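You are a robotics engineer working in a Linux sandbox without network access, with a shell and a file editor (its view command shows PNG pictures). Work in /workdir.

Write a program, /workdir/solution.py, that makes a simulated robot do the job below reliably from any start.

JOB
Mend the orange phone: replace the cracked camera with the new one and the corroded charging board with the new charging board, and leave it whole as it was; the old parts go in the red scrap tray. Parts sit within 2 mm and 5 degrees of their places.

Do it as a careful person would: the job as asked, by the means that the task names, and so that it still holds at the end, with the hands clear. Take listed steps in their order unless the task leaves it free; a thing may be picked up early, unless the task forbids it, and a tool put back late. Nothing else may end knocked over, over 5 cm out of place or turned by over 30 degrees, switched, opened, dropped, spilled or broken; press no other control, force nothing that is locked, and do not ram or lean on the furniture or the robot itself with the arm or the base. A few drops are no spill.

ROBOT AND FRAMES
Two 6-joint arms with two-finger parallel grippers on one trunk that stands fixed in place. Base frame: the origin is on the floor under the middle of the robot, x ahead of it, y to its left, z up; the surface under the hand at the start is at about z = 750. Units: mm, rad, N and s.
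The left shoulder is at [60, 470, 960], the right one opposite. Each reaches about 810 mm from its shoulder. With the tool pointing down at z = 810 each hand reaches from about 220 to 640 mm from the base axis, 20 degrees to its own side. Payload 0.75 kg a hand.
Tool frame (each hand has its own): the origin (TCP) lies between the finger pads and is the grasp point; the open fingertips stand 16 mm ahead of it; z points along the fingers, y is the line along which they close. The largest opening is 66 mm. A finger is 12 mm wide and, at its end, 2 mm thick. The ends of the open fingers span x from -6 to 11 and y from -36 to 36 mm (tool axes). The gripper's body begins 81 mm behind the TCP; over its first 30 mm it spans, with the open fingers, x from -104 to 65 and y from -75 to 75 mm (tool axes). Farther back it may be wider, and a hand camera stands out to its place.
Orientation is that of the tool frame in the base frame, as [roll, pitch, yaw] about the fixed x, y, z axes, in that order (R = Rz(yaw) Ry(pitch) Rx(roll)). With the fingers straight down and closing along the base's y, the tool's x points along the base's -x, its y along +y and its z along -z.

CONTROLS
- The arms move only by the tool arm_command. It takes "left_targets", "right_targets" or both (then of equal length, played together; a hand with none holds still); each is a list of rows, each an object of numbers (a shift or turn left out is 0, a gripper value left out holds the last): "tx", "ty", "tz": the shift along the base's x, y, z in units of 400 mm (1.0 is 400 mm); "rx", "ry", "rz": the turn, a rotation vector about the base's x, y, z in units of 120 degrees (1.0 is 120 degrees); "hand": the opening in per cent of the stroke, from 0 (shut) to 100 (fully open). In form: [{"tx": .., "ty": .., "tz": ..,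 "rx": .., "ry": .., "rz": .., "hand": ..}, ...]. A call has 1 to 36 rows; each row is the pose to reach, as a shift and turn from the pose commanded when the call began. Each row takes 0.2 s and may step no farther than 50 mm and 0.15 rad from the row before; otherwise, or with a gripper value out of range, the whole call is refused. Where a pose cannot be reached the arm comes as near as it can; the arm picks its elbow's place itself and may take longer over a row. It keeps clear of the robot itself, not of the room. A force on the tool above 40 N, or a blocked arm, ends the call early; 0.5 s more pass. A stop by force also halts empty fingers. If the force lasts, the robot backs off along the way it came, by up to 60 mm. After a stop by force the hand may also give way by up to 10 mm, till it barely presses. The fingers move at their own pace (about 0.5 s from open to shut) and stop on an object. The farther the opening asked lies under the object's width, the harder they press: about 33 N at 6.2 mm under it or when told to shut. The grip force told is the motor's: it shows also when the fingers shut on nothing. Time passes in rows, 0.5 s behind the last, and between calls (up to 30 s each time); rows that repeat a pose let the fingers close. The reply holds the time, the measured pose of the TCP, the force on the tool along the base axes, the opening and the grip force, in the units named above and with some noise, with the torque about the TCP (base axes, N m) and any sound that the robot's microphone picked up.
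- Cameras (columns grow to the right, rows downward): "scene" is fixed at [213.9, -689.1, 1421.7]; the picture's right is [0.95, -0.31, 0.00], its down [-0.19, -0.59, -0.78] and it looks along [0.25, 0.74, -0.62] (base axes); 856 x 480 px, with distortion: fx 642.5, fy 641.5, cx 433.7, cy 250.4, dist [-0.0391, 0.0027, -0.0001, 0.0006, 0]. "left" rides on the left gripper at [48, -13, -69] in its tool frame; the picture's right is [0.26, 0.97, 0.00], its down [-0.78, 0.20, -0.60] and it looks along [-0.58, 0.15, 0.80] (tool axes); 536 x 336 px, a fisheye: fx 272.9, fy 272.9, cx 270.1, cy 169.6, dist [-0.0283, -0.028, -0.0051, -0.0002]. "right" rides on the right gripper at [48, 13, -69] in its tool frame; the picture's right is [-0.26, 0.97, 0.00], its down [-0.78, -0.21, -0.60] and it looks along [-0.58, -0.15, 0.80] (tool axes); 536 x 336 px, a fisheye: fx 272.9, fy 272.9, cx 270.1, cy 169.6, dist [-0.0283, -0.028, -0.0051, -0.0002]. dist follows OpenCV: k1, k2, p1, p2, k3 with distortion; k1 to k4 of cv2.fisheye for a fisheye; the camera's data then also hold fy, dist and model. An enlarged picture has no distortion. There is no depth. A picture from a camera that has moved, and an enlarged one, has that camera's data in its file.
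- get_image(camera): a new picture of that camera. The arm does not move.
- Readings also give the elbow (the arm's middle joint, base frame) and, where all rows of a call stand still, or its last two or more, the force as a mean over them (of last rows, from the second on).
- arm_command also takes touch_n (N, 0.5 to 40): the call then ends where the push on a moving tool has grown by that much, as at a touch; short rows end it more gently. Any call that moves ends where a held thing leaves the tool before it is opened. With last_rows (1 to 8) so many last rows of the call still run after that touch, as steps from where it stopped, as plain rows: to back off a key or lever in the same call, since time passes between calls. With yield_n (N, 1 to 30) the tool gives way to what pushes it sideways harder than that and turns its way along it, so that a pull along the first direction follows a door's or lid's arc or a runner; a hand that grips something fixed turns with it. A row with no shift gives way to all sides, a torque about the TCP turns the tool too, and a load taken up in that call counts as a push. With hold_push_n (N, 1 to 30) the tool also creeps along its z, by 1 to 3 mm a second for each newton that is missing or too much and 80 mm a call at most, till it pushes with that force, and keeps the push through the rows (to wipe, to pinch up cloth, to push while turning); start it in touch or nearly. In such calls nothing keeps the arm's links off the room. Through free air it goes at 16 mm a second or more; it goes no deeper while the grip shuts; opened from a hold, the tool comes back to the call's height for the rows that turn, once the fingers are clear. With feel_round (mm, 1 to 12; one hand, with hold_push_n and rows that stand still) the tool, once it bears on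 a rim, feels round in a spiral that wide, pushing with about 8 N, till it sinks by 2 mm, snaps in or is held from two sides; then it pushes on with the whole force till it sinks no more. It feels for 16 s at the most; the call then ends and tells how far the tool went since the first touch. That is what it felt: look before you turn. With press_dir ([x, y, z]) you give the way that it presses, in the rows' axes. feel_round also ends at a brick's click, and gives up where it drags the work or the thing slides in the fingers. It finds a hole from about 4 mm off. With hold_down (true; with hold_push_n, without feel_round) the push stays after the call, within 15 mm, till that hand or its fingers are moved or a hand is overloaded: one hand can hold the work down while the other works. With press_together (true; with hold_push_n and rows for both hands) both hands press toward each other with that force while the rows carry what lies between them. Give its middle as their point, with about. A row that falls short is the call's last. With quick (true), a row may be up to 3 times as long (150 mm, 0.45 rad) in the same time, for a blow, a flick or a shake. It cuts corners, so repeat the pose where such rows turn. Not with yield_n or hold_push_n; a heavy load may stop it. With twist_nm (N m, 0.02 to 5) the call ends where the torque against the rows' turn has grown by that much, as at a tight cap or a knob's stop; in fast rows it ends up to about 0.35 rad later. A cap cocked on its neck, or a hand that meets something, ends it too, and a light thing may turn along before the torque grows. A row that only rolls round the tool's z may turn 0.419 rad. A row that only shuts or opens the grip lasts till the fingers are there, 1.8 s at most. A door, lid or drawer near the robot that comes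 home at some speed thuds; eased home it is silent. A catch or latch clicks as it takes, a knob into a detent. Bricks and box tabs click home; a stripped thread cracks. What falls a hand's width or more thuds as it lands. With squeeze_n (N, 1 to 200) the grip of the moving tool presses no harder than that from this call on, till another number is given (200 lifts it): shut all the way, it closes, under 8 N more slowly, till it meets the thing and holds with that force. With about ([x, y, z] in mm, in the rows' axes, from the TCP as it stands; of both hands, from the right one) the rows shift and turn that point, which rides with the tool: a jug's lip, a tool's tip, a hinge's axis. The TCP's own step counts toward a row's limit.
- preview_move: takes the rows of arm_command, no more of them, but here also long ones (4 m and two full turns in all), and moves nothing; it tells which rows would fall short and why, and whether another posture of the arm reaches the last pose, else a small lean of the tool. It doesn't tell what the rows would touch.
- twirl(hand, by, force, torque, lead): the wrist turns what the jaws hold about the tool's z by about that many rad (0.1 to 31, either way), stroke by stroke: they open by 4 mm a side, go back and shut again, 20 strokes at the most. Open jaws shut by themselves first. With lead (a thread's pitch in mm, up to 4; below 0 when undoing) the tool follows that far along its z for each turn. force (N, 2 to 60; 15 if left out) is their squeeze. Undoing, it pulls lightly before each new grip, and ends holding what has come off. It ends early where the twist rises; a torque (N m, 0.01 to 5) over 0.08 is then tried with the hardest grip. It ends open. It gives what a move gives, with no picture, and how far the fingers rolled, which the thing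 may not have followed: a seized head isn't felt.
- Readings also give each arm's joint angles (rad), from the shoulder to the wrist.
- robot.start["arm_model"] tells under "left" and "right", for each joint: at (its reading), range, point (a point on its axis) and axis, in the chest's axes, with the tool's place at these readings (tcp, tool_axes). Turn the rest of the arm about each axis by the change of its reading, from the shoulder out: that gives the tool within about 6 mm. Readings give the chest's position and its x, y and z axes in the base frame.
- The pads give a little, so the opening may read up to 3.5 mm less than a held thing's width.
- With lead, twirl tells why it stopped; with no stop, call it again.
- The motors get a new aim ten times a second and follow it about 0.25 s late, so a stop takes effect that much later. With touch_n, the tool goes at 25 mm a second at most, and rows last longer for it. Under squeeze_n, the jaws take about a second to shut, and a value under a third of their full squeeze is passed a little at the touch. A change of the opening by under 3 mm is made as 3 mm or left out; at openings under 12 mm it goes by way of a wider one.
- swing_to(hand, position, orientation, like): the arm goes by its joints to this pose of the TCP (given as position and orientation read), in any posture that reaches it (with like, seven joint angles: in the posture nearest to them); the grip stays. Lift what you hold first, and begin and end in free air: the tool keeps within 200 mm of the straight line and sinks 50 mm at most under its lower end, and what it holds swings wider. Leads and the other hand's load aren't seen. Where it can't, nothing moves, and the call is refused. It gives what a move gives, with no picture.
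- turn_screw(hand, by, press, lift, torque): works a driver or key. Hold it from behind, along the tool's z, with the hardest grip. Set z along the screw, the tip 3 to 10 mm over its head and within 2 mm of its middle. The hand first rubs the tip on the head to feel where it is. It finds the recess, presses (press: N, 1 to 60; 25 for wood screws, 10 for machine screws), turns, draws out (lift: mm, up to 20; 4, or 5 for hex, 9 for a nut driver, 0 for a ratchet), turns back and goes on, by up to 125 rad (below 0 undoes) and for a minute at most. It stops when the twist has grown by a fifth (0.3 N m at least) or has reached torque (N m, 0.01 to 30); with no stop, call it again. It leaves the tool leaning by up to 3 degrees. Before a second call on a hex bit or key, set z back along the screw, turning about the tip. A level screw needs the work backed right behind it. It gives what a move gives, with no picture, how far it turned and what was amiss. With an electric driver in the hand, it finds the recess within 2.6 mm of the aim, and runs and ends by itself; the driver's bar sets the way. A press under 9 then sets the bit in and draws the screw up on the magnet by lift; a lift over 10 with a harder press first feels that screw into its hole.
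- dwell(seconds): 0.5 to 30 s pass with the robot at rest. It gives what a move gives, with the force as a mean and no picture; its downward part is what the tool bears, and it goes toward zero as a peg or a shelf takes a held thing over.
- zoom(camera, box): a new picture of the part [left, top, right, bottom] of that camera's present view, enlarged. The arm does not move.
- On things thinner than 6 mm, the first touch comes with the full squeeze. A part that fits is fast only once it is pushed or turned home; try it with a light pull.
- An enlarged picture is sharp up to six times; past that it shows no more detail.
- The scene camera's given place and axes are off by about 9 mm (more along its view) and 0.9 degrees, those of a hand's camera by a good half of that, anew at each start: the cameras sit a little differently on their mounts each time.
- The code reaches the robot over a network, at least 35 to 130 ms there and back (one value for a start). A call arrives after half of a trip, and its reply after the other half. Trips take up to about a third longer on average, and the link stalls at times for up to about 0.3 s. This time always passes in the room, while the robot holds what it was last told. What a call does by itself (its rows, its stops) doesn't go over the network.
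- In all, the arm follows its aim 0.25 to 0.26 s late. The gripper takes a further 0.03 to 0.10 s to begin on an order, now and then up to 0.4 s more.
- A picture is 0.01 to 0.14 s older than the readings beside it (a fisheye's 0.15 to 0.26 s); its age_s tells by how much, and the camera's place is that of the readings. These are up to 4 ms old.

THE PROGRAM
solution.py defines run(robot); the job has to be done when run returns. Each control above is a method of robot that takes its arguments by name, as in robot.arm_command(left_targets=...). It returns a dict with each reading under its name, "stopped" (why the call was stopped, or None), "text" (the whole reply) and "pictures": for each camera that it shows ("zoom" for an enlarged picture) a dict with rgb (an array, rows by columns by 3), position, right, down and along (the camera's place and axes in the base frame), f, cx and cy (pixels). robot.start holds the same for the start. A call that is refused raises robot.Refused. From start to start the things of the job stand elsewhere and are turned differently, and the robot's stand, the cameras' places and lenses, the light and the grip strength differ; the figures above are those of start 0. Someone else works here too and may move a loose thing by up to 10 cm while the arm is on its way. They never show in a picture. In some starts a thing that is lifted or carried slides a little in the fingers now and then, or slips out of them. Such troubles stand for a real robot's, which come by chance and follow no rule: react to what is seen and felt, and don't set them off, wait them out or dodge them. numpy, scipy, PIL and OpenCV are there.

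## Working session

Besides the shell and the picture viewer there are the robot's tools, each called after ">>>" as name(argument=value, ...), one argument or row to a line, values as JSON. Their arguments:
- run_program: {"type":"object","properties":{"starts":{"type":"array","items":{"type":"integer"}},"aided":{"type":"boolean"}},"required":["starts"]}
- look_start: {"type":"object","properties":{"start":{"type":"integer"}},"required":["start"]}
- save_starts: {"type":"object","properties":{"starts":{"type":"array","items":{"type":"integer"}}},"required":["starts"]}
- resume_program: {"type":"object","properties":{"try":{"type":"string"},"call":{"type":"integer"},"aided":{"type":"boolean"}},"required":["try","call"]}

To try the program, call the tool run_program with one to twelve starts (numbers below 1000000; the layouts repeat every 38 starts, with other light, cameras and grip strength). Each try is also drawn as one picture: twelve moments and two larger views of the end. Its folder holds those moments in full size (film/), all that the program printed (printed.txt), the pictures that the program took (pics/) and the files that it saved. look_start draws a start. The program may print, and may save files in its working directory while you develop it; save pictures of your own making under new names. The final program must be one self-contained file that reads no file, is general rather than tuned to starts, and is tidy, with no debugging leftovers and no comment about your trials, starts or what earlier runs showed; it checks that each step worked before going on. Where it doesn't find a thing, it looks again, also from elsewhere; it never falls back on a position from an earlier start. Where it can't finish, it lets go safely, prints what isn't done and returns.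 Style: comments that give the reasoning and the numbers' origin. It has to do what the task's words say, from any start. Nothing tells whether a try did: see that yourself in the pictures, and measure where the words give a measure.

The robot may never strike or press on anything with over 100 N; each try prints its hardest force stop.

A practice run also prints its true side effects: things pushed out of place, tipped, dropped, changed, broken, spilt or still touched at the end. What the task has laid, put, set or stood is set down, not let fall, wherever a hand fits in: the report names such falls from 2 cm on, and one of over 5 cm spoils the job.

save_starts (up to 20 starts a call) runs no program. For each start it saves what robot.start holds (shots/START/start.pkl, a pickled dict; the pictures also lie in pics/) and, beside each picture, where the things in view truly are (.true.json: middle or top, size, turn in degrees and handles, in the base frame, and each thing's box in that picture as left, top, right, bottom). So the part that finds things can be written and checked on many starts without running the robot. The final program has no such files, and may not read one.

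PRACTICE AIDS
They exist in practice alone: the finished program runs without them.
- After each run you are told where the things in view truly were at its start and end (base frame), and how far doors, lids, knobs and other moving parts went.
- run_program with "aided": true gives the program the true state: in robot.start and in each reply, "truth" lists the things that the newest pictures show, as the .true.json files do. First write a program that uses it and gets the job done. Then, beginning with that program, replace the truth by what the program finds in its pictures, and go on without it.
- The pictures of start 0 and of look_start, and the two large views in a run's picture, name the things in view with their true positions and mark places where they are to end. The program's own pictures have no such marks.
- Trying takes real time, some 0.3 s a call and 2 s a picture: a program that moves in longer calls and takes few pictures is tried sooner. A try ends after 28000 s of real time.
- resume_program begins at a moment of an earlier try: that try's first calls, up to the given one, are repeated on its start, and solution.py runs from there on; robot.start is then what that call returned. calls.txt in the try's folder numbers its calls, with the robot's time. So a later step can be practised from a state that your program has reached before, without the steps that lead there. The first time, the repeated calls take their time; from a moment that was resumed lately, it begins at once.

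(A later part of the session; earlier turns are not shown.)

```bash
cd /workdir && sed -n 331,612p src/f_job.py
```

```text
    # -- moving

    def travel(self, goal, opening=None):
        """Go to a pose over whatever lies between. A load is carried low, so that it cannot fall far."""
        hand, start = self.hand, self.hand.tool
        points, floor, clearance, pace = hand_points(max(hand.opening, opening or 0)), 55, 18, 25
        if self.load:
            points, floor, clearance, pace = np.vstack([points, carry(self.hold, self.load.shape.sole)]), 24, 9, 12
        turn = heading_of(goal) - heading_of(start)
        change = gap(shifted(goal, (0, 0, 0, 0, 0, -turn)), start)
        count = 1 + int(max(norm(change[:3]), 150 * abs(turn), 150 * norm(change[3:])) / pace)
        way = [shifted(shifted(start, change * k / count), (0, 0, 0, 0, 0, turn * k / count)) for k in range(count + 1)]
        relief = Relief(self.scene(self.load), (start[:3, 3] + goal[:3, 3]) / 2, pace - 2)
        lifts = np.array([max(0, clearance - relief.gap(p), floor - p[:, 2].min()) for p in (carry(tool, points) for tool in way)])
        lifts = (lifts - pace * abs(np.subtract.outer(range(count + 1), range(count + 1)))).max(1)  # no steeper than 45 degrees
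        way = [shifted(tool, (0, 0, lift)) for tool, lift in zip(way, lifts)]
        hand.move(way[0], *way, pace=1.5 * pace, opening=opening)
        if lifts[-1] > 2:
            hand.move(goal, pace=10)

    def over(self, place, height):
        """The tool's pose that puts the load this high over a place."""
        return shifted(place @ inv(self.hold), (0, 0, height))

    def height(self, place):
        """How high the load's middle is over where it would be at a place."""
        return (carry(self.hand.tool @ self.hold, self.load.shape.foot) - carry(place, self.load.shape.foot))[2]

    def pick(self, part, grip):
        hand = self.hand

        def over(height):
            return shifted(part.place @ grip.tool, height * part.place[:3, 2])

        self.travel(over(24), grip.opening)
        self.see(part)
        # The last way down is the shoulder's arc. It is centred where the tips pass the part's top
        # if they barely clear it, and otherwise near the end.
        depth, tight = part.shape.top - grip.frame[2, 3], grip.opening - grip.width < 5
        centred = depth if tight else 1.0
        for _ in range(4):
            hand.move(over(11), pace=5)
            self.see(part, mm=1)
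            poised = shifted(over(centred), (depth + 1.5 - centred) * hand.slant())
            hand.move(poised, pace=2)
            hand.settle(poised, NEAR * (0.7 if tight else 1), 6, slanted=True)
            hand.sink(gap(hand.tool, over(0))[2])
            note("down", gap(hand.tool, over(0)))  #DEV
            # If it stays higher than this, a fingertip has landed on the part.
            if gap(hand.tool, over(0))[2] < depth - 0.8 and hand.settle(over(0), ROUND, 4, free=False):
                break
        else:
            part.sure = False
            raise Mishap(f"the fingers do not get round the {part.name}")
        before = hand.tool
        hand.fingers(0)
        note("gripped", hand.opening, gap(hand.tool, before)[:3])  #DEV
        if abs(hand.opening + 1.1 - grip.width) > 2:
            part.sure = False
            raise Mishap(f"the fingers have missed the {part.name}")
        # The fingers have centred the part between them and turned it square. The jolt may have
        # moved the hand, most likely after they had it.
        miss = six(inv(before @ inv(grip.tool) @ grip.frame) @ part.place @ grip.frame) * (1, 0, 1, 1, 1, 0)
        self.load, self.grip, self.hold = part, grip, inv(grip.tool) @ grip.frame @ small(miss) @ inv(grip.frame)
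        jolt = abs(gap(hand.tool, before)) / 2
        self.see_load(spread((0.5 + norm(jolt[:2]), 0.1, 0.15 + jolt[2]), (0.2, 0.2, 0.1)))
        # The soft arm pulls with about 1 N for each millimetre that it lags, till the clips let go.
        low = hand.tool
        for pull in (8, 14, 22, 30):
            hand.move(shifted(low, (0, 0, pull)), pace=pull / 8, free=False)
            if gap(hand.tool, low)[2] > 3:
                hand.move(shifted(low, (0, 0, 13)), pace=3)
                return self.see_load()
        self.let_go()
        raise Mishap(f"the {part.name} does not come out")

    def let_go(self):
        """Open the fingers and draw them up, slowly while they are beside the part."""
        self.scene()
        self.hand.fingers(self.grip.opening)
        self.load = None
        self.hand.move(*(shifted(self.hand.tool, (0, 0, z)) for z in (2, 4, 6, 9, 14, 22)))

    def lay(self, goal, where):
        hand, part = self.hand, self.load
        self.travel(self.over(goal, 24))
        views = self.see_load()
        if where == SCRAP:
            before = self.tray.place
            self.see(self.tray, views)
            goal = self.tray.place @ inv(before) @ goal
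        hand.move(self.over(goal, 5), pace=6)
        hand.settle(self.over(goal, 5), spread(1.2, 1), 3)
        hand.move(self.over(goal, -0.7), pace=2, free=False)
        height = self.height(goal)
        note("laid", height)  #DEV
        self.let_go()
        if abs(height) > 2:
            part.sure = False
            raise Mishap(f"the {part.name} has come to rest on something")
        part.place = goal
        self.see(part)

    def seat(self):
        """Set the load in its place and push it home, aiming a little differently after each failure."""
        hand, part = self.hand, self.load
        self.travel(self.over(self.phone, 11))
        for attempt, nudge in enumerate(((0, 0), (0, 0), (0.9, 0), (-0.9, 0), (0, 0.9), (0, -0.9))):
            goal, snaps = shifted(self.phone, (*nudge, 0)), hand.sounds.count("snap")
            self.see_load()
            hand.move(self.over(goal, 7), pace=2)
            hand.settle(self.over(goal, 7), NEAR, 5)
            self.see_load()
            # It meets its clips 0.8 mm over its seat, and the last way down is the shoulder's arc.
            poised = shifted(self.over(goal, 0.8), 2 * hand.slant())
            hand.move(poised, pace=1.5, free=False)
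            hand.settle(poised, FINE, 10, slanted=True)
            hand.sink(self.height(goal) + 1)
            note("sunk", part, hand.tool @ self.hold, attempt)  #DEV
            if hand.sounds.count("snap") == snaps:
                hand.bear((5, 9) if part is self.back else (5, 9, 14, 20))  # any harder, and it slides in the fingers
            if hand.sounds.count("snap") > snaps:
                self.let_go()
                return self.confirm(part)
            self.see_load()
            if (part is self.back or attempt) and self.at_home(part, shifted(hand.tool @ self.hold, (0, 0, -0.8)), 1.3):
                self.let_go()
                if self.press(part):
                    return self.confirm(part)
                part.sure = False
                break
            hand.move(self.over(self.phone, 11), pace=2, free=False)
        raise Mishap(f"the {part.name} does not click in")

    def press(self, part):
        """Press with the shut fingertips on a part that lies in its place. True if it clicks."""
        hand, snaps = self.hand, self.hand.sounds.count("snap")
        grips = [grip for grip in part.grips if not grip.cost]
        grip = grips[np.argmin([hand.strain(self.phone @ grip.tool) for grip in grips])]
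        top = shifted(self.phone @ grip.tool, (0, 0, part.shape.top - grip.frame[2, 3]))
        self.travel(shifted(top, (0, 0, 15)), 0)
        self.look()
        hand.move(shifted(top, (0, 0, 4)), pace=3)
        hand.settle(shifted(top, (0, 0, 4)), spread(1, 1), 3)
        hand.move(shifted(top, (0, 0, -1.5)), pace=1.5, free=False)
        if hand.sounds.count("snap") == snaps:
            hand.bear((12, 20, 26, 32) if part is self.back else (9, 15, 22))
        hand.move(shifted(top, (0, 0, 20)), pace=4, free=False)
        hand.fingers(STROKE)
        return hand.sounds.count("snap") > snaps

    def confirm(self, part):
        """Check that a part which has clicked sits in its place."""
        part.place = self.phone
        self.see(part, mm=1)
        if not self.at_home(part, part.place, 1.6):
            part.sure = False
            raise Mishap(f"the {part.name} sits awry")
        part.place = self.phone

    def loose(self):
        """How many parts lie in the phone unclipped: each of the six that is out accounts for one pop."""
        out = 6 - sum(part.place is self.phone for part in self.parts)
        return self.sounds.count("pop") - self.sounds.count("snap") - out - self.unexplained

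    def secure(self):
        """Press home what has popped out unasked, the last put in first. Pressing a lid presses what is under it."""
        under = {self.back: self.parts[1:], self.cover: [self.new_camera], self.speaker: [self.new_board]}
        hidden = []
        for part in (self.back, self.battery, self.speaker, self.cover, self.new_board, self.old_board, self.new_camera):
            if part.place is self.phone and part not in hidden:
                hidden += under.get(part, [])
                if self.loose() > 0:
                    note("securing", part.name)  #DEV
                    self.use(min(self.hands, key=lambda hand: min(hand.strain(self.phone @ grip.tool) for grip in part.grips)))
                    if not self.press(part):
                        self.see(part)
                        if part.place is not self.phone:
                            part.sure = False
                            self.bring(part, SEAT)
        if self.back.place is not self.phone or self.loose() < 0:
            self.unexplained += self.loose()

    def put_down(self):
        """Lower the load on to whatever is under it, and let go."""
        part = self.load
        sole = carry(self.hand.tool @ self.hold, part.shape.sole)
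        self.hand.move(shifted(self.hand.tool, (0, 0, -Relief(self.scene(part), sole[0]).gap(sole))), pace=3, free=False)
        self.let_go()
        part.sure = False

    def recover(self):
        """After a mishap: get into free air, and put down whatever is still in the hand."""
        hand = self.hand
        if self.load:
            hand.fingers(0)
            if abs(hand.opening + 1.1 - self.grip.width) > 2:
                self.scene()
                self.load.sure, self.load = False, None
        if not self.load:
            hand.fingers(min(STROKE, hand.opening + 7))
        hand.move(shifted(hand.tool, (0, 0, min(8 if self.load else 25, 100 - hand.tool[2, 3]))), pace=3, free=False)
        hand.reset()
        if self.load:
            self.see_load()
            self.grip = copy.copy(self.grip)
            self.grip.tool = inv(self.hold)
            places, liking = self.spots(self.load, BETWEEN)
            costs = self.costs(self.load, hand, [self.grip], places)[0] + liking
            self.lay(places[costs.argmin()], BETWEEN) if np.isfinite(costs).any() else self.put_down()

    def arrived(self, part, where):
        if where == SEAT:
            return part.place is self.phone
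        if where == ASIDE:
            return part.middle[2] < 1
        sole = carry(inv(self.tray.place) @ part.place, part.shape.sole)
        return bool((abs(sole) < (47, 59, TRAY.top)).all())

    def bring(self, part, where):
        """Get a part to where it belongs, taking up the work anew after each mishap."""
        shaken = False
        for _ in range(16):
            try:
                if shaken:
                    self.recover()
                    shaken = False
                for thing in [self.tray] * (where == SCRAP) + [part]:
                    if not thing.sure:
                        self.find(thing)
                if where == SEAT:
                    self.secure()
                if self.arrived(part, where):
                    return
                hand, grip, goal, stage = self.plan(part, where)
                self.use(hand)
                self.pick(part, grip)
                self.seat() if stage == SEAT else self.lay(goal, stage)
            except Mishap as mishap:
                print(f"Trying again: {mishap}")
                note("MISHAP", mishap)  #DEV
                shaken = True
        raise Trouble(f"the {part.name} could not be put {where}")

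    def steps(self):
        """The leaflet's order: open the phone, change the camera, change the board, close it."""
        lids = [self.back, self.battery, self.speaker, self.cover]
        return ([(part, ASIDE) for part in lids]
                + [(self.old_camera, SCRAP), (self.new_camera, SEAT), (self.old_board, SCRAP), (self.new_board, SEAT)]
                + [(part, SEAT) for part in lids[::-1]])

    def withdraw(self):
        """Put down what is still held, on the mat or else where it is, and take the hand away."""
        for unload in (self.recover, self.recover, self.put_down):
            try:
                if self.load:
                    unload()
                if self.hand:
                    self.hand.park()
                return
            except Mishap as mishap:
                print(f"While withdrawing: {mishap}")


def run(robot):
    job = Job(robot)
    steps = job.steps()
    try:
        job.survey()
        while steps:
            note("checkpoint", job, len(steps))  #DEV
            job.bring(*steps[0])
            steps.pop(0)
        if job.loose() > 0:
            job.bring(job.back, ASIDE)
            job.bring(job.back, SEAT)
        print("The phone is mended.")
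    except (Trouble, Mishap) as trouble:
        print(f"Stopped: {trouble}. Not done: " + "; ".join(f"{part.name} {where}" for part, where in steps))
        note("STOPPED", trouble)  #DEV
    job.withdraw()
```

```bash
cd /workdir && cat src/c_vision.py src/c_xmodel.py
```

```text
# ---------------------------------------------------------------- vision

def tone(rgb):
    """Colours on a scale on which an edge is about as strong in shade as in light."""
    return np.log(np.asarray(rgb, np.float32) + 25)


class View:
    """An enlarged picture (a pinhole view) and, once it is known, the camera's pose."""

    def __init__(self, picture):
        self.rgb = np.ascontiguousarray(picture["rgb"])
        self.f = picture["f"]
        self.centre = np.array([picture["cx"], picture["cy"]])
        axes = np.c_[picture["right"], picture["down"], picture["along"]]
        self.pose = pose(picture["position"], Rotation.from_matrix(axes).as_matrix())
        self.soft = cv2.GaussianBlur(self.rgb.astype(np.float32), (0, 0), 0.8)

    def pixels(self, points):
        """Project points that are given in the camera's frame."""
        return self.centre + self.f * points[..., :2] / np.maximum(points[..., 2:], 1e-3)

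    def rays(self, pixels):
        return np.concatenate([(pixels - self.centre) / self.f, np.ones_like(pixels[..., :1])], -1)

    def inside(self, pixels, margin):
        return ((pixels > margin) & (pixels < np.array(self.rgb.shape[1::-1]) - 1 - margin)).all(-1)

    def sample(self, pixels):
        pixels = pixels.astype(np.float32)
        return cv2.remap(self.soft, pixels[..., 0], pixels[..., 1], cv2.INTER_CUBIC,
                         borderMode=cv2.BORDER_REPLICATE)

    def on_plane(self, pixels, z):
        """Where the rays through these pixels meet the level plane at z."""
        rays = self.rays(pixels) @ self.pose[:3, :3].T
        return self.pose[:3, 3] + rays * (z - self.pose[2, 3]) / np.minimum(rays[..., 2:], -1e-3)

    def from_above(self, middle, half, z, step):
        """The picture laid out on the plane at z: colours, points and where it is valid."""
        x, y = np.meshgrid(*(m + np.arange(-h, h + step / 2, step) for m, h in zip(middle, half)))
        points = np.stack([x, y, np.full_like(x, z)], -1)
        pixels = self.pixels(carry(inv(self.pose), points))
        return self.sample(pixels), points, self.inside(pixels, 1)


class Edges:
    """Points on edges, with each edge's direction and the step in tone across it.

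    The step is the tone to the right of the direction, as the camera sees it, less the tone to
    its left. Zero stands for a step of any kind, NaN for a thin light line.
    """

    def __init__(self, points=(), along=(), step=()):
        self.points, self.along, self.step = (np.reshape(a, (-1, 3)) for a in (points, along, step))

    @classmethod
    def line(cls, start, end, step, pitch, trim=0.4):
        start, end = np.array(start, float), np.array(end, float)
        length = norm(end - start)
        count = max(1, int(round((length - 2 * trim) / pitch)))
        trim = min(trim, length / 2)
        places = trim + (np.arange(count) + 0.5) / count * (length - 2 * trim)
        along = unit(end - start)
        return cls(start + places[:, None] * along, np.tile(along, (count, 1)), np.tile(step, (count, 1)))

    @classmethod
    def join(cls, many):
        many = [cls()] + list(many)
        return cls(*(np.vstack([getattr(e, name) for e in many]) for name in ("points", "along", "step")))

    def moved(self, matrix):
        return Edges(carry(matrix, self.points), self.along @ matrix[:3, :3].T, self.step)

    def only(self, chosen):
        return Edges(self.points[chosen], self.along[chosen], self.step[chosen])

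    def __len__(self):
        return len(self.points)


PROFILE_STEP = 0.5  # px between the samples of a profile across an edge
BLOOM = 0.3  # px; light spills over an edge by about this much, which the fit must not take for nearness


def edge_profiles(view, to_camera, edges, reach):
    """Look across each edge in the picture.

    Returns for each offset up to reach (px) how well it matches the edge, from 0 to 1, the raw
    response for exact peaks and which side is lighter; then how the edge would move across
    itself with a shift of its point, and where it is in the picture.
    """
    points = carry(to_camera, edges.points)
    pixels = view.pixels(points)
    along = unit(view.pixels(points + 0.01 * edges.along @ to_camera[:3, :3].T) - pixels)
    across = np.c_[-along[:, 1], along[:, 0]]
    offsets = np.arange(-reach - 2, reach + 2.1, PROFILE_STEP)
    line = pixels[:, None] + offsets[None, :, None] * across[:, None]
    colour = sum(view.sample(line + k * along[:, None]) for k in (-1.5, 0, 1.5)) / 3
    # The edge lies where the colour itself changes fastest; brightness only scales that.
    slope = (colour[:, 5:-3] - colour[:, 3:-5]) / (colour.mean(2, keepdims=True)[:, 4:-4] + 25)
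    change = tone(colour[:, 8:]) - tone(colour[:, :-8])
    wanted = unit(np.nan_to_num(edges.step))[:, None]
    known = wanted.any(2)
    agrees = np.where(known, (unit(change) * wanted).sum(2), 0.8)
    response = norm(colour[:, 5:-3] - colour[:, 3:-5], axis=2) * (agrees > 0.2)
    strength = norm(slope, axis=2) * np.clip(agrees, 0, 1) ** 2
    strength = strength ** 2 / (strength ** 2 + 0.06 ** 2)  # grain gives steps of about 0.02
    thin = np.isnan(edges.step[:, 0])
    grey = tone(colour[thin, :, :2].mean(2))
    response[thin] = 2 * grey[:, 4:-4] - grey[:, 8:] - grey[:, :-8]
    flanks = np.clip(grey[:, 4:-4] - np.maximum(grey[:, 8:], grey[:, :-8]), 0, None)
    strength[thin] = flanks ** 2 / (flanks ** 2 + 0.015 ** 2)  # the grid is only 10 % lighter
    strength *= view.inside(line[:, 4:-4], 2)
    slide = np.c_[across, -(across * points[:, :2]).sum(1) / points[:, 2]] * view.f / points[:, 2:]
    return strength, response, np.tanh(change.mean(2) / 0.3) * ~thin[:, None], slide, pixels


def fit_edges(sightings, sigma, start=np.eye(4), search=True):
    """Find the pose X that lays model edges on the pictures.

    Each sighting is (view, A, edges), where A @ X takes the edges into that camera's frame.
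    X is expected within sigma of no change at all. Returns X, the share of the edge points
    that were found and the standard deviations of X.
    """
    sightings = [s for s in sightings if len(s[2])]
    if not sightings:
        return start, 0.0, sigma
    found = start.copy()

    def look(reach):
        parts = []
        for view, ahead, edges in sightings:
            strength, response, lighter, slide, pixels = edge_profiles(view, ahead @ found, edges, reach)
            slide = slide @ ahead[:3, :3]
            jacobian = np.c_[slide, np.cross(carry(found, edges.points), slide)]
            parts.append((strength, response, jacobian, lighter, np.isnan(edges.step[:, 0]), pixels))
        strength, response, *rest = map(np.concatenate, zip(*parts))
        peak = np.zeros(response.shape, bool)
        peak[:, 1:-1] = (response[:, 1:-1] > response[:, :-2]) & (response[:, 1:-1] >= response[:, 2:])
        return strength * peak, response, *rest

    wander = np.percentile(norm(look(1)[2] * sigma, axis=1), 80)  # px
    if search and wander > 1.5:
        strength, _, jacobian, *_ = look(int(min(60, 3 * wander + 3)))
        found = small(best_shift(strength, jacobian, sigma, wander)) @ found
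    firmness = np.r_[sigma, BLOOM] ** -2.0
    for width in (3, 2, 1.5, 1, 1, 0.8):
        reach = int(2 * width + 2)
        strength, response, jacobian, lighter, thin, pixels = look(reach)
        offsets = np.arange(strength.shape[1]) * PROFILE_STEP - reach
        best = np.clip((strength / (1 + (offsets / (1.5 * width)) ** 2)).argmax(1), 1, len(offsets) - 2)
        rows = np.arange(len(best))
        before, top, after = (response[rows, best + k] for k in (-1, 0, 1))
        miss = offsets[best] + PROFILE_STEP * np.clip(
            0.5 * (after - before) / np.maximum(2 * top - before - after, 1e-6), -1, 1)
        jacobian, step = np.c_[jacobian, -lighter[rows, best]], np.zeros(7)
        for _ in range(4):
            left = miss - jacobian @ step
            # Neighbouring points share their errors, so each counts as if it were good to 1 px;
            # the grid is printed to 0.15 mm only and counts less still.
            weight = strength[rows, best] / (1 + (left / width) ** 2) ** 2 * np.where(thin, 0.3, 1)
            normal = jacobian.T @ (jacobian * weight[:, None]) + np.diag(firmness)
            step = np.linalg.solve(normal, jacobian.T @ (weight * miss) - np.r_[six(found), 0] * firmness)
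        found = small(step[:6]) @ found
    hit = (strength[rows, best] > 0.3) & (abs(left) < 1.3)
    note("fit", sightings, pixels, hit, left, step[6])  #DEV
    return found, hit.mean(), np.sqrt(np.diag(inv(normal)))[:6]


def best_shift(strength, jacobian, sigma, wander):
    """The small change of pose that most edge points vote for, sought from coarse to fine."""
    chance = np.random.default_rng(0)
    keep = chance.permutation(len(strength))[:400]
    strength, jacobian = strength[keep].astype(np.float32), jacobian[keep]
    middle = strength.shape[1] // 2
    rows = np.arange(len(strength))
    tries = np.vstack([np.zeros(6), chance.normal(size=(3000, 6)) * sigma * 1.3])
    blur = max(wander / 3, 1.5)
    while True:
        radius = int(2 * blur / PROFILE_STEP)
        padded = np.pad(strength, ((0, 0), (radius, radius)))
        votes = np.max([padded[:, k:k + strength.shape[1]] / (1 + ((k - radius) * PROFILE_STEP / blur) ** 2)
                        for k in range(2 * radius + 1)], 0)
        votes -= votes.mean(1, keepdims=True)  # a point among many edges tells little
        shape = np.linalg.cholesky(inv(jacobian.T @ jacobian / len(rows) / blur ** 2 * 8 + np.diag(sigma ** -2.0)))
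        for _ in range(3):
            places = np.clip(np.rint(tries @ jacobian.T / PROFILE_STEP).astype(int) + middle, 0, 2 * middle)
            score = votes[rows, places].mean(1) - 0.004 * ((tries / sigma) ** 2).sum(1)
            best = tries[np.argsort(-score)[:40]]
            tries = np.vstack([best, np.repeat(best, 25, 0) + chance.normal(size=(1000, 6)) @ shape.T])
        if blur <= 1.5:
            return best[0]
        blur = max(blur / 2, 1.5)


def is_mat(rgb):
    red, green, blue = np.moveaxis(rgb + 4.0, -1, 0)
    return (blue > 1.18 * red) & (green > 1.12 * red) & (green > 0.62 * blue) & (blue > 50)


def is_red(rgb):
    red, green, blue = np.moveaxis(rgb + 4.0, -1, 0)
    return (red > 1.6 * green) & (blue < 1.25 * green) & (blue > 0.62 * green)


def grid_points(view):
    """Points on the mat's light lines: pixels, the direction across the line, and weights."""
    mat = cv2.erode(is_mat(view.soft).astype(np.uint8), np.ones((7, 7), np.uint8)) > 0
    if mat.sum() < 5000:
        return None
    grey = cv2.GaussianBlur(tone(view.rgb[..., :2].mean(2)), (0, 0), 1.3)
    gx, gy = (cv2.Sobel(grey, cv2.CV_32F, *order) / 8 for order in ((1, 0), (0, 1)))
    xx, yy, xy = (cv2.Sobel(grey, cv2.CV_32F, *order) / 4 for order in ((2, 0), (0, 2), (1, 1)))
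    ridge = np.maximum(np.hypot((xx - yy) / 2, xy) - (xx + yy) / 2, 0) * mat
    angle = np.arctan2(*(cv2.GaussianBlur(-a * ridge, (0, 0), 3) for a in (2 * xy, xx - yy))) / 2
    nx, ny = np.cos(angle), np.sin(angle)
    bend = -(xx * nx * nx + 2 * xy * nx * ny + yy * ny * ny)
    offset = (gx * nx + gy * ny) / np.maximum(bend, 1e-9)
    grain = 1.48 * np.median(abs(bend[mat]))
    on = mat & (bend > 2.5 * grain) & (abs(offset) < 0.55)
    across = np.c_[nx[on], ny[on]]
    return np.argwhere(on)[:, ::-1] + offset[on, None] * across, across, np.minimum(bend[on] / grain, 8) / 8


def pose_over_grid(view, guess):
    """The camera's pose over the mat, up to whole squares, from a guess within some 15 degrees.

    The lines' directions give the camera's axes, their spacing its height, their phase its place.
    """
    lines = grid_points(view)
    if lines is None or len(lines[0]) < 500:
        return None
    pixels, across, weight = lines
    rays = view.rays(pixels)
    planes = unit(np.cross(rays, np.c_[-across[:, 1], across[:, 0], 0 * weight]))
    axes, rows = guess[:3, :3], np.arange(len(rays))
    for width in (0.3, 0.2, 0.15, 0.1, 0.07, 0.05, 0.04, 0.03, 0.03, 0.02, 0.02):
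        normals = planes @ axes.T
        runs = (abs(normals[:, 1]) < abs(normals[:, 0])).astype(int)  # 0: along x, 1: along y
        miss = normals[rows, runs]
        jacobian = np.cross(normals, np.eye(3)[runs])
        trust = weight / (1 + (miss / width) ** 2) ** 2
        axes = rot(-np.linalg.solve(jacobian.T @ (jacobian * trust[:, None]) + 1e-3 * np.eye(3),
                                    jacobian.T @ (trust * miss))) @ axes
    rays = rays @ axes.T
    trust = trust * (rays[:, 2] < -0.45)
    place = (rays[:, :2] / -np.minimum(rays[:, 2:], -0.1))[rows, 1 - runs]
    heights = guess[2, 3] * np.exp(np.arange(-0.25, 0.25, 0.002))
    waves = trust * np.exp(2j * np.pi * heights[:, None] * place / GRID)
    sums = np.stack([waves[:, runs == k].sum(1) for k in (1, 0)], 1)
    best = abs(sums).sum(1).argmax()
    if abs(sums[best]).sum() < 0.5 * trust.sum():
        return None
    return pose([*(-np.angle(sums[best]) / (2 * np.pi) * GRID), heights[best]], axes)


# ---------------------------------------------------------------- what the things look like

GRID = 25.0  # the mat's squares
STROKE = 66.0
TIP = 16.0  # the fingertips' place along the tool's z
TIPS = np.array([3.1, 0, TIP])  # their middle; they are 10 mm wide
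MAT, ORANGE, DARK, GREY = (90, 160, 205), (255, 130, 55), (35, 35, 38), (95, 95, 95)
RED, WHITE, STEEL, GREEN = (215, 55, 45), (235, 230, 225), (190, 180, 165), (45, 85, 60)
BLUE, COPPER, YELLOW = (35, 75, 170), (215, 125, 35), (235, 200, 70)


def finger_edges(opening):
    """The fingers' outline as the hand camera sees it: tip, far side and back, by triangulation."""
    edges = []
    for side in (-1, 1):
        def point(x, y, z):
            return x, side * (opening / 2 + y), z
        lines = [(point(8.16, 0, TIP), point(-1.94, 0, TIP)),
                 (point(-1.94, 0, TIP), point(-14.73, 3.55, -20)),
                 (point(12.69, 15.1, -10), point(8.16, 1.28, TIP))]
        edges += [Edges.line(*line[::-side], (-1, -1, -1), pitch) for line, pitch in zip(lines, (0.4, 1.0, 1.0))]
    return Edges.join(edges)


def finger_shape(opening):
    """What the fingers hide, with a little to spare."""
    blocks = []
    for side in (-1, 1):
        low, high = ring(-2.6, 8.9, -0.6, 2.2, TIP + 0.6), ring(-29.5, 23, 6.5, 45, -58)
        blocks.append([(rim + [0, opening / 2, 0]) * [1, side, 1] for rim in (low, high)] + [None])
    return Shape("fingers", *blocks)


def hand_points(opening):
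    """Points on the fingers' four edges and under the hand camera, to keep clear of things."""
    rises = np.array([0, 2, 4, 7, 10, 14, 18, 23, 28, 34, 42])[:, None, None]
    across, outward = np.array([(0, 0), (0.5, 0), (1, 0), (0, 1), (0.25, 1), (0.5, 1), (0.75, 1), (1, 1)]).T[:, None, :, None]
    x = -2 + 10.2 * across + rises * (0.53 * across - 0.36)
    y = (opening / 2 + 0.1 * rises + outward * (2 + 0.42 * rises)) * np.array([-1, 1])
    fingers = np.stack(np.broadcast_arrays(x, y, TIP - rises), -1).reshape(-1, 3)
    return np.vstack([fingers, ring(26, 70, -35, 35, -66, 20)])


def grid_edges(middle, half):
    lines = []
    for k in (0, 1):
        for place in np.arange(GRID * np.ceil((middle[k] - half) / GRID), middle[k] + half, GRID):
            ends = np.array([[place, middle[1 - k] - half, 0], [place, middle[1 - k] + half, 0]])
            lines.append(Edges.line(*(ends[:, [1, 0, 2]] if k else ends), [np.nan] * 3, 4.0))
    return Edges.join(lines)


def mirrored(*blocks, axis=1):
    flip = np.where(np.arange(3) == axis, -1, 1)
    return blocks + tuple((low * flip, high * flip, colour) for low, high, colour in blocks)


def label(x, y, z, colour):
    return block(x, y, (z - 0.1, z), colour)


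# The phone's parts as they sit in it, measured by triangulation from many hand-camera pictures:
# the origin lies on the mat under the phone's middle, and x points to the camera's end.
HOLDER = Shape("holder", block((-85, 85), (-51, 51), (0, 8), GREY, 6), block((-67, 67), (-32, 32), (31.6, 32.3), DARK, 8),
               *mirrored(*mirrored(block((17, 27), (32.4, 38.2), (31.6, 32), RED), block((17, 27), (32, 39), (8, 29), None),
                                   disc(78, 44, 5, (8, 9), None)), axis=0), blunt=1, pitch=1.5)
CHASSIS = Shape("chassis", block((-65, 65), (-30, 30), (32.6, 32.7), STEEL, 6),
                *mirrored(block((-62.1, -61.1), (8, 24), (32.7, 33.5), DARK), block((-41.4, -39.8), (8, 24), (32.7, 33.4), DARK),
                          block((-60.9, -41.8), (24.3, 27), (32.7, 33.4), DARK), block((-37.7, -36.2), (8, 27), (32.7, 33.4), DARK),
                          block((26.2, 27.7), (8, 27), (32.7, 33.4), DARK), block((-30, 20), (27.3, 31), (32.7, 33.2), DARK)),
                *mirrored(block((64.4, 66), (-20, 20), (32.7, 33.2), DARK), axis=0),
                block((30, 44.8), (-27, 27), (32.7, 33.5), GREEN), block((57.3, 62), (-27, 27), (32.7, 33.5), GREEN),
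                block((40, 60), (-27, 10.7), (32.7, 33.5), GREEN), block((40, 60), (23.3, 27), (32.7, 33.5), GREEN),
                block((44, 59), (-14, 4), (33.5, 34.8), STEEL), block((34, 46), (-25, -16), (33.5, 34.6), STEEL),
                block((31, 35), (-6, 6), (33.5, 34.2), DARK), pitch=1.5)
CAMERA = Shape("camera", block((45.1, 56.9), (11.1, 22.9), (32.7, 36.6), STEEL), disc(51, 17, 4.5, (36.6, 37.5), DARK), pitch=0.5)
BOARD = Shape("board", block((-60.7, -41.7), (-24, 24), (32.8, 33.5), BLUE), block((-52.5, -43.5), (-10, 10), (33.5, 36.4), STEEL),
              block((-62, -54.2), (-4, 4), (33.5, 36.1), STEEL), label((-41.7, 18.3), (-6, 6), 32.95, COPPER))
COVER = Shape("cover", block((28, 64), (-29, 29), (33.1, 37.8), DARK, 1), label((32, 60), (-17, 8), 38, STEEL),
              label((32, 49), (-25, -10), 38, STEEL))
BATTERY = Shape("battery", block((-36, 26), (-27, 27), (33.5, 37.6), DARK, 1.5), label((11.7, 25.1), (-25, 25), 38.1, YELLOW),
                label((-29.1, -21.6), (-21.6, 10), 38.1, WHITE))
SPEAKER = Shape("speaker", block((-63.6, -37.7), (-29, 29), (33.1, 37.8), DARK, 1), label((-58.5, -44.5), (6.1, 24.2), 38, STEEL),
                label((-59.5, -53.5), (-7.8, -3.8), 38, STEEL), label((-59.5, -53.5), (-15.8, -11.8), 38, STEEL))
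BACK = Shape("back", block((-67, 67), (-32, 32), (33.1, 39), ORANGE, 8), disc(51, 17, 7, (39.4, 39.55), WHITE),
             disc(51, 17, 5, (39.55, 39.6), None), disc(55, 4, 2, (39.4, 39.5), WHITE))
TRAY = Shape("tray", block((-46, 46), (-58, 58), (0, 4), RED), *mirrored(block((-43, 43), (57.5, 61.6), (0, 19.5), RED)),
             *mirrored(block((45.5, 49.6), (-55, 55), (0, 19.5), RED), *mirrored(block((42, 50), (54, 62), (0, 19.5), None)), axis=0), pitch=2.0)
SHAPES = {s.name: s for s in (HOLDER, CHASSIS, CAMERA, BOARD, COVER, BATTERY, SPEAKER, BACK, TRAY)}  #DEV
```

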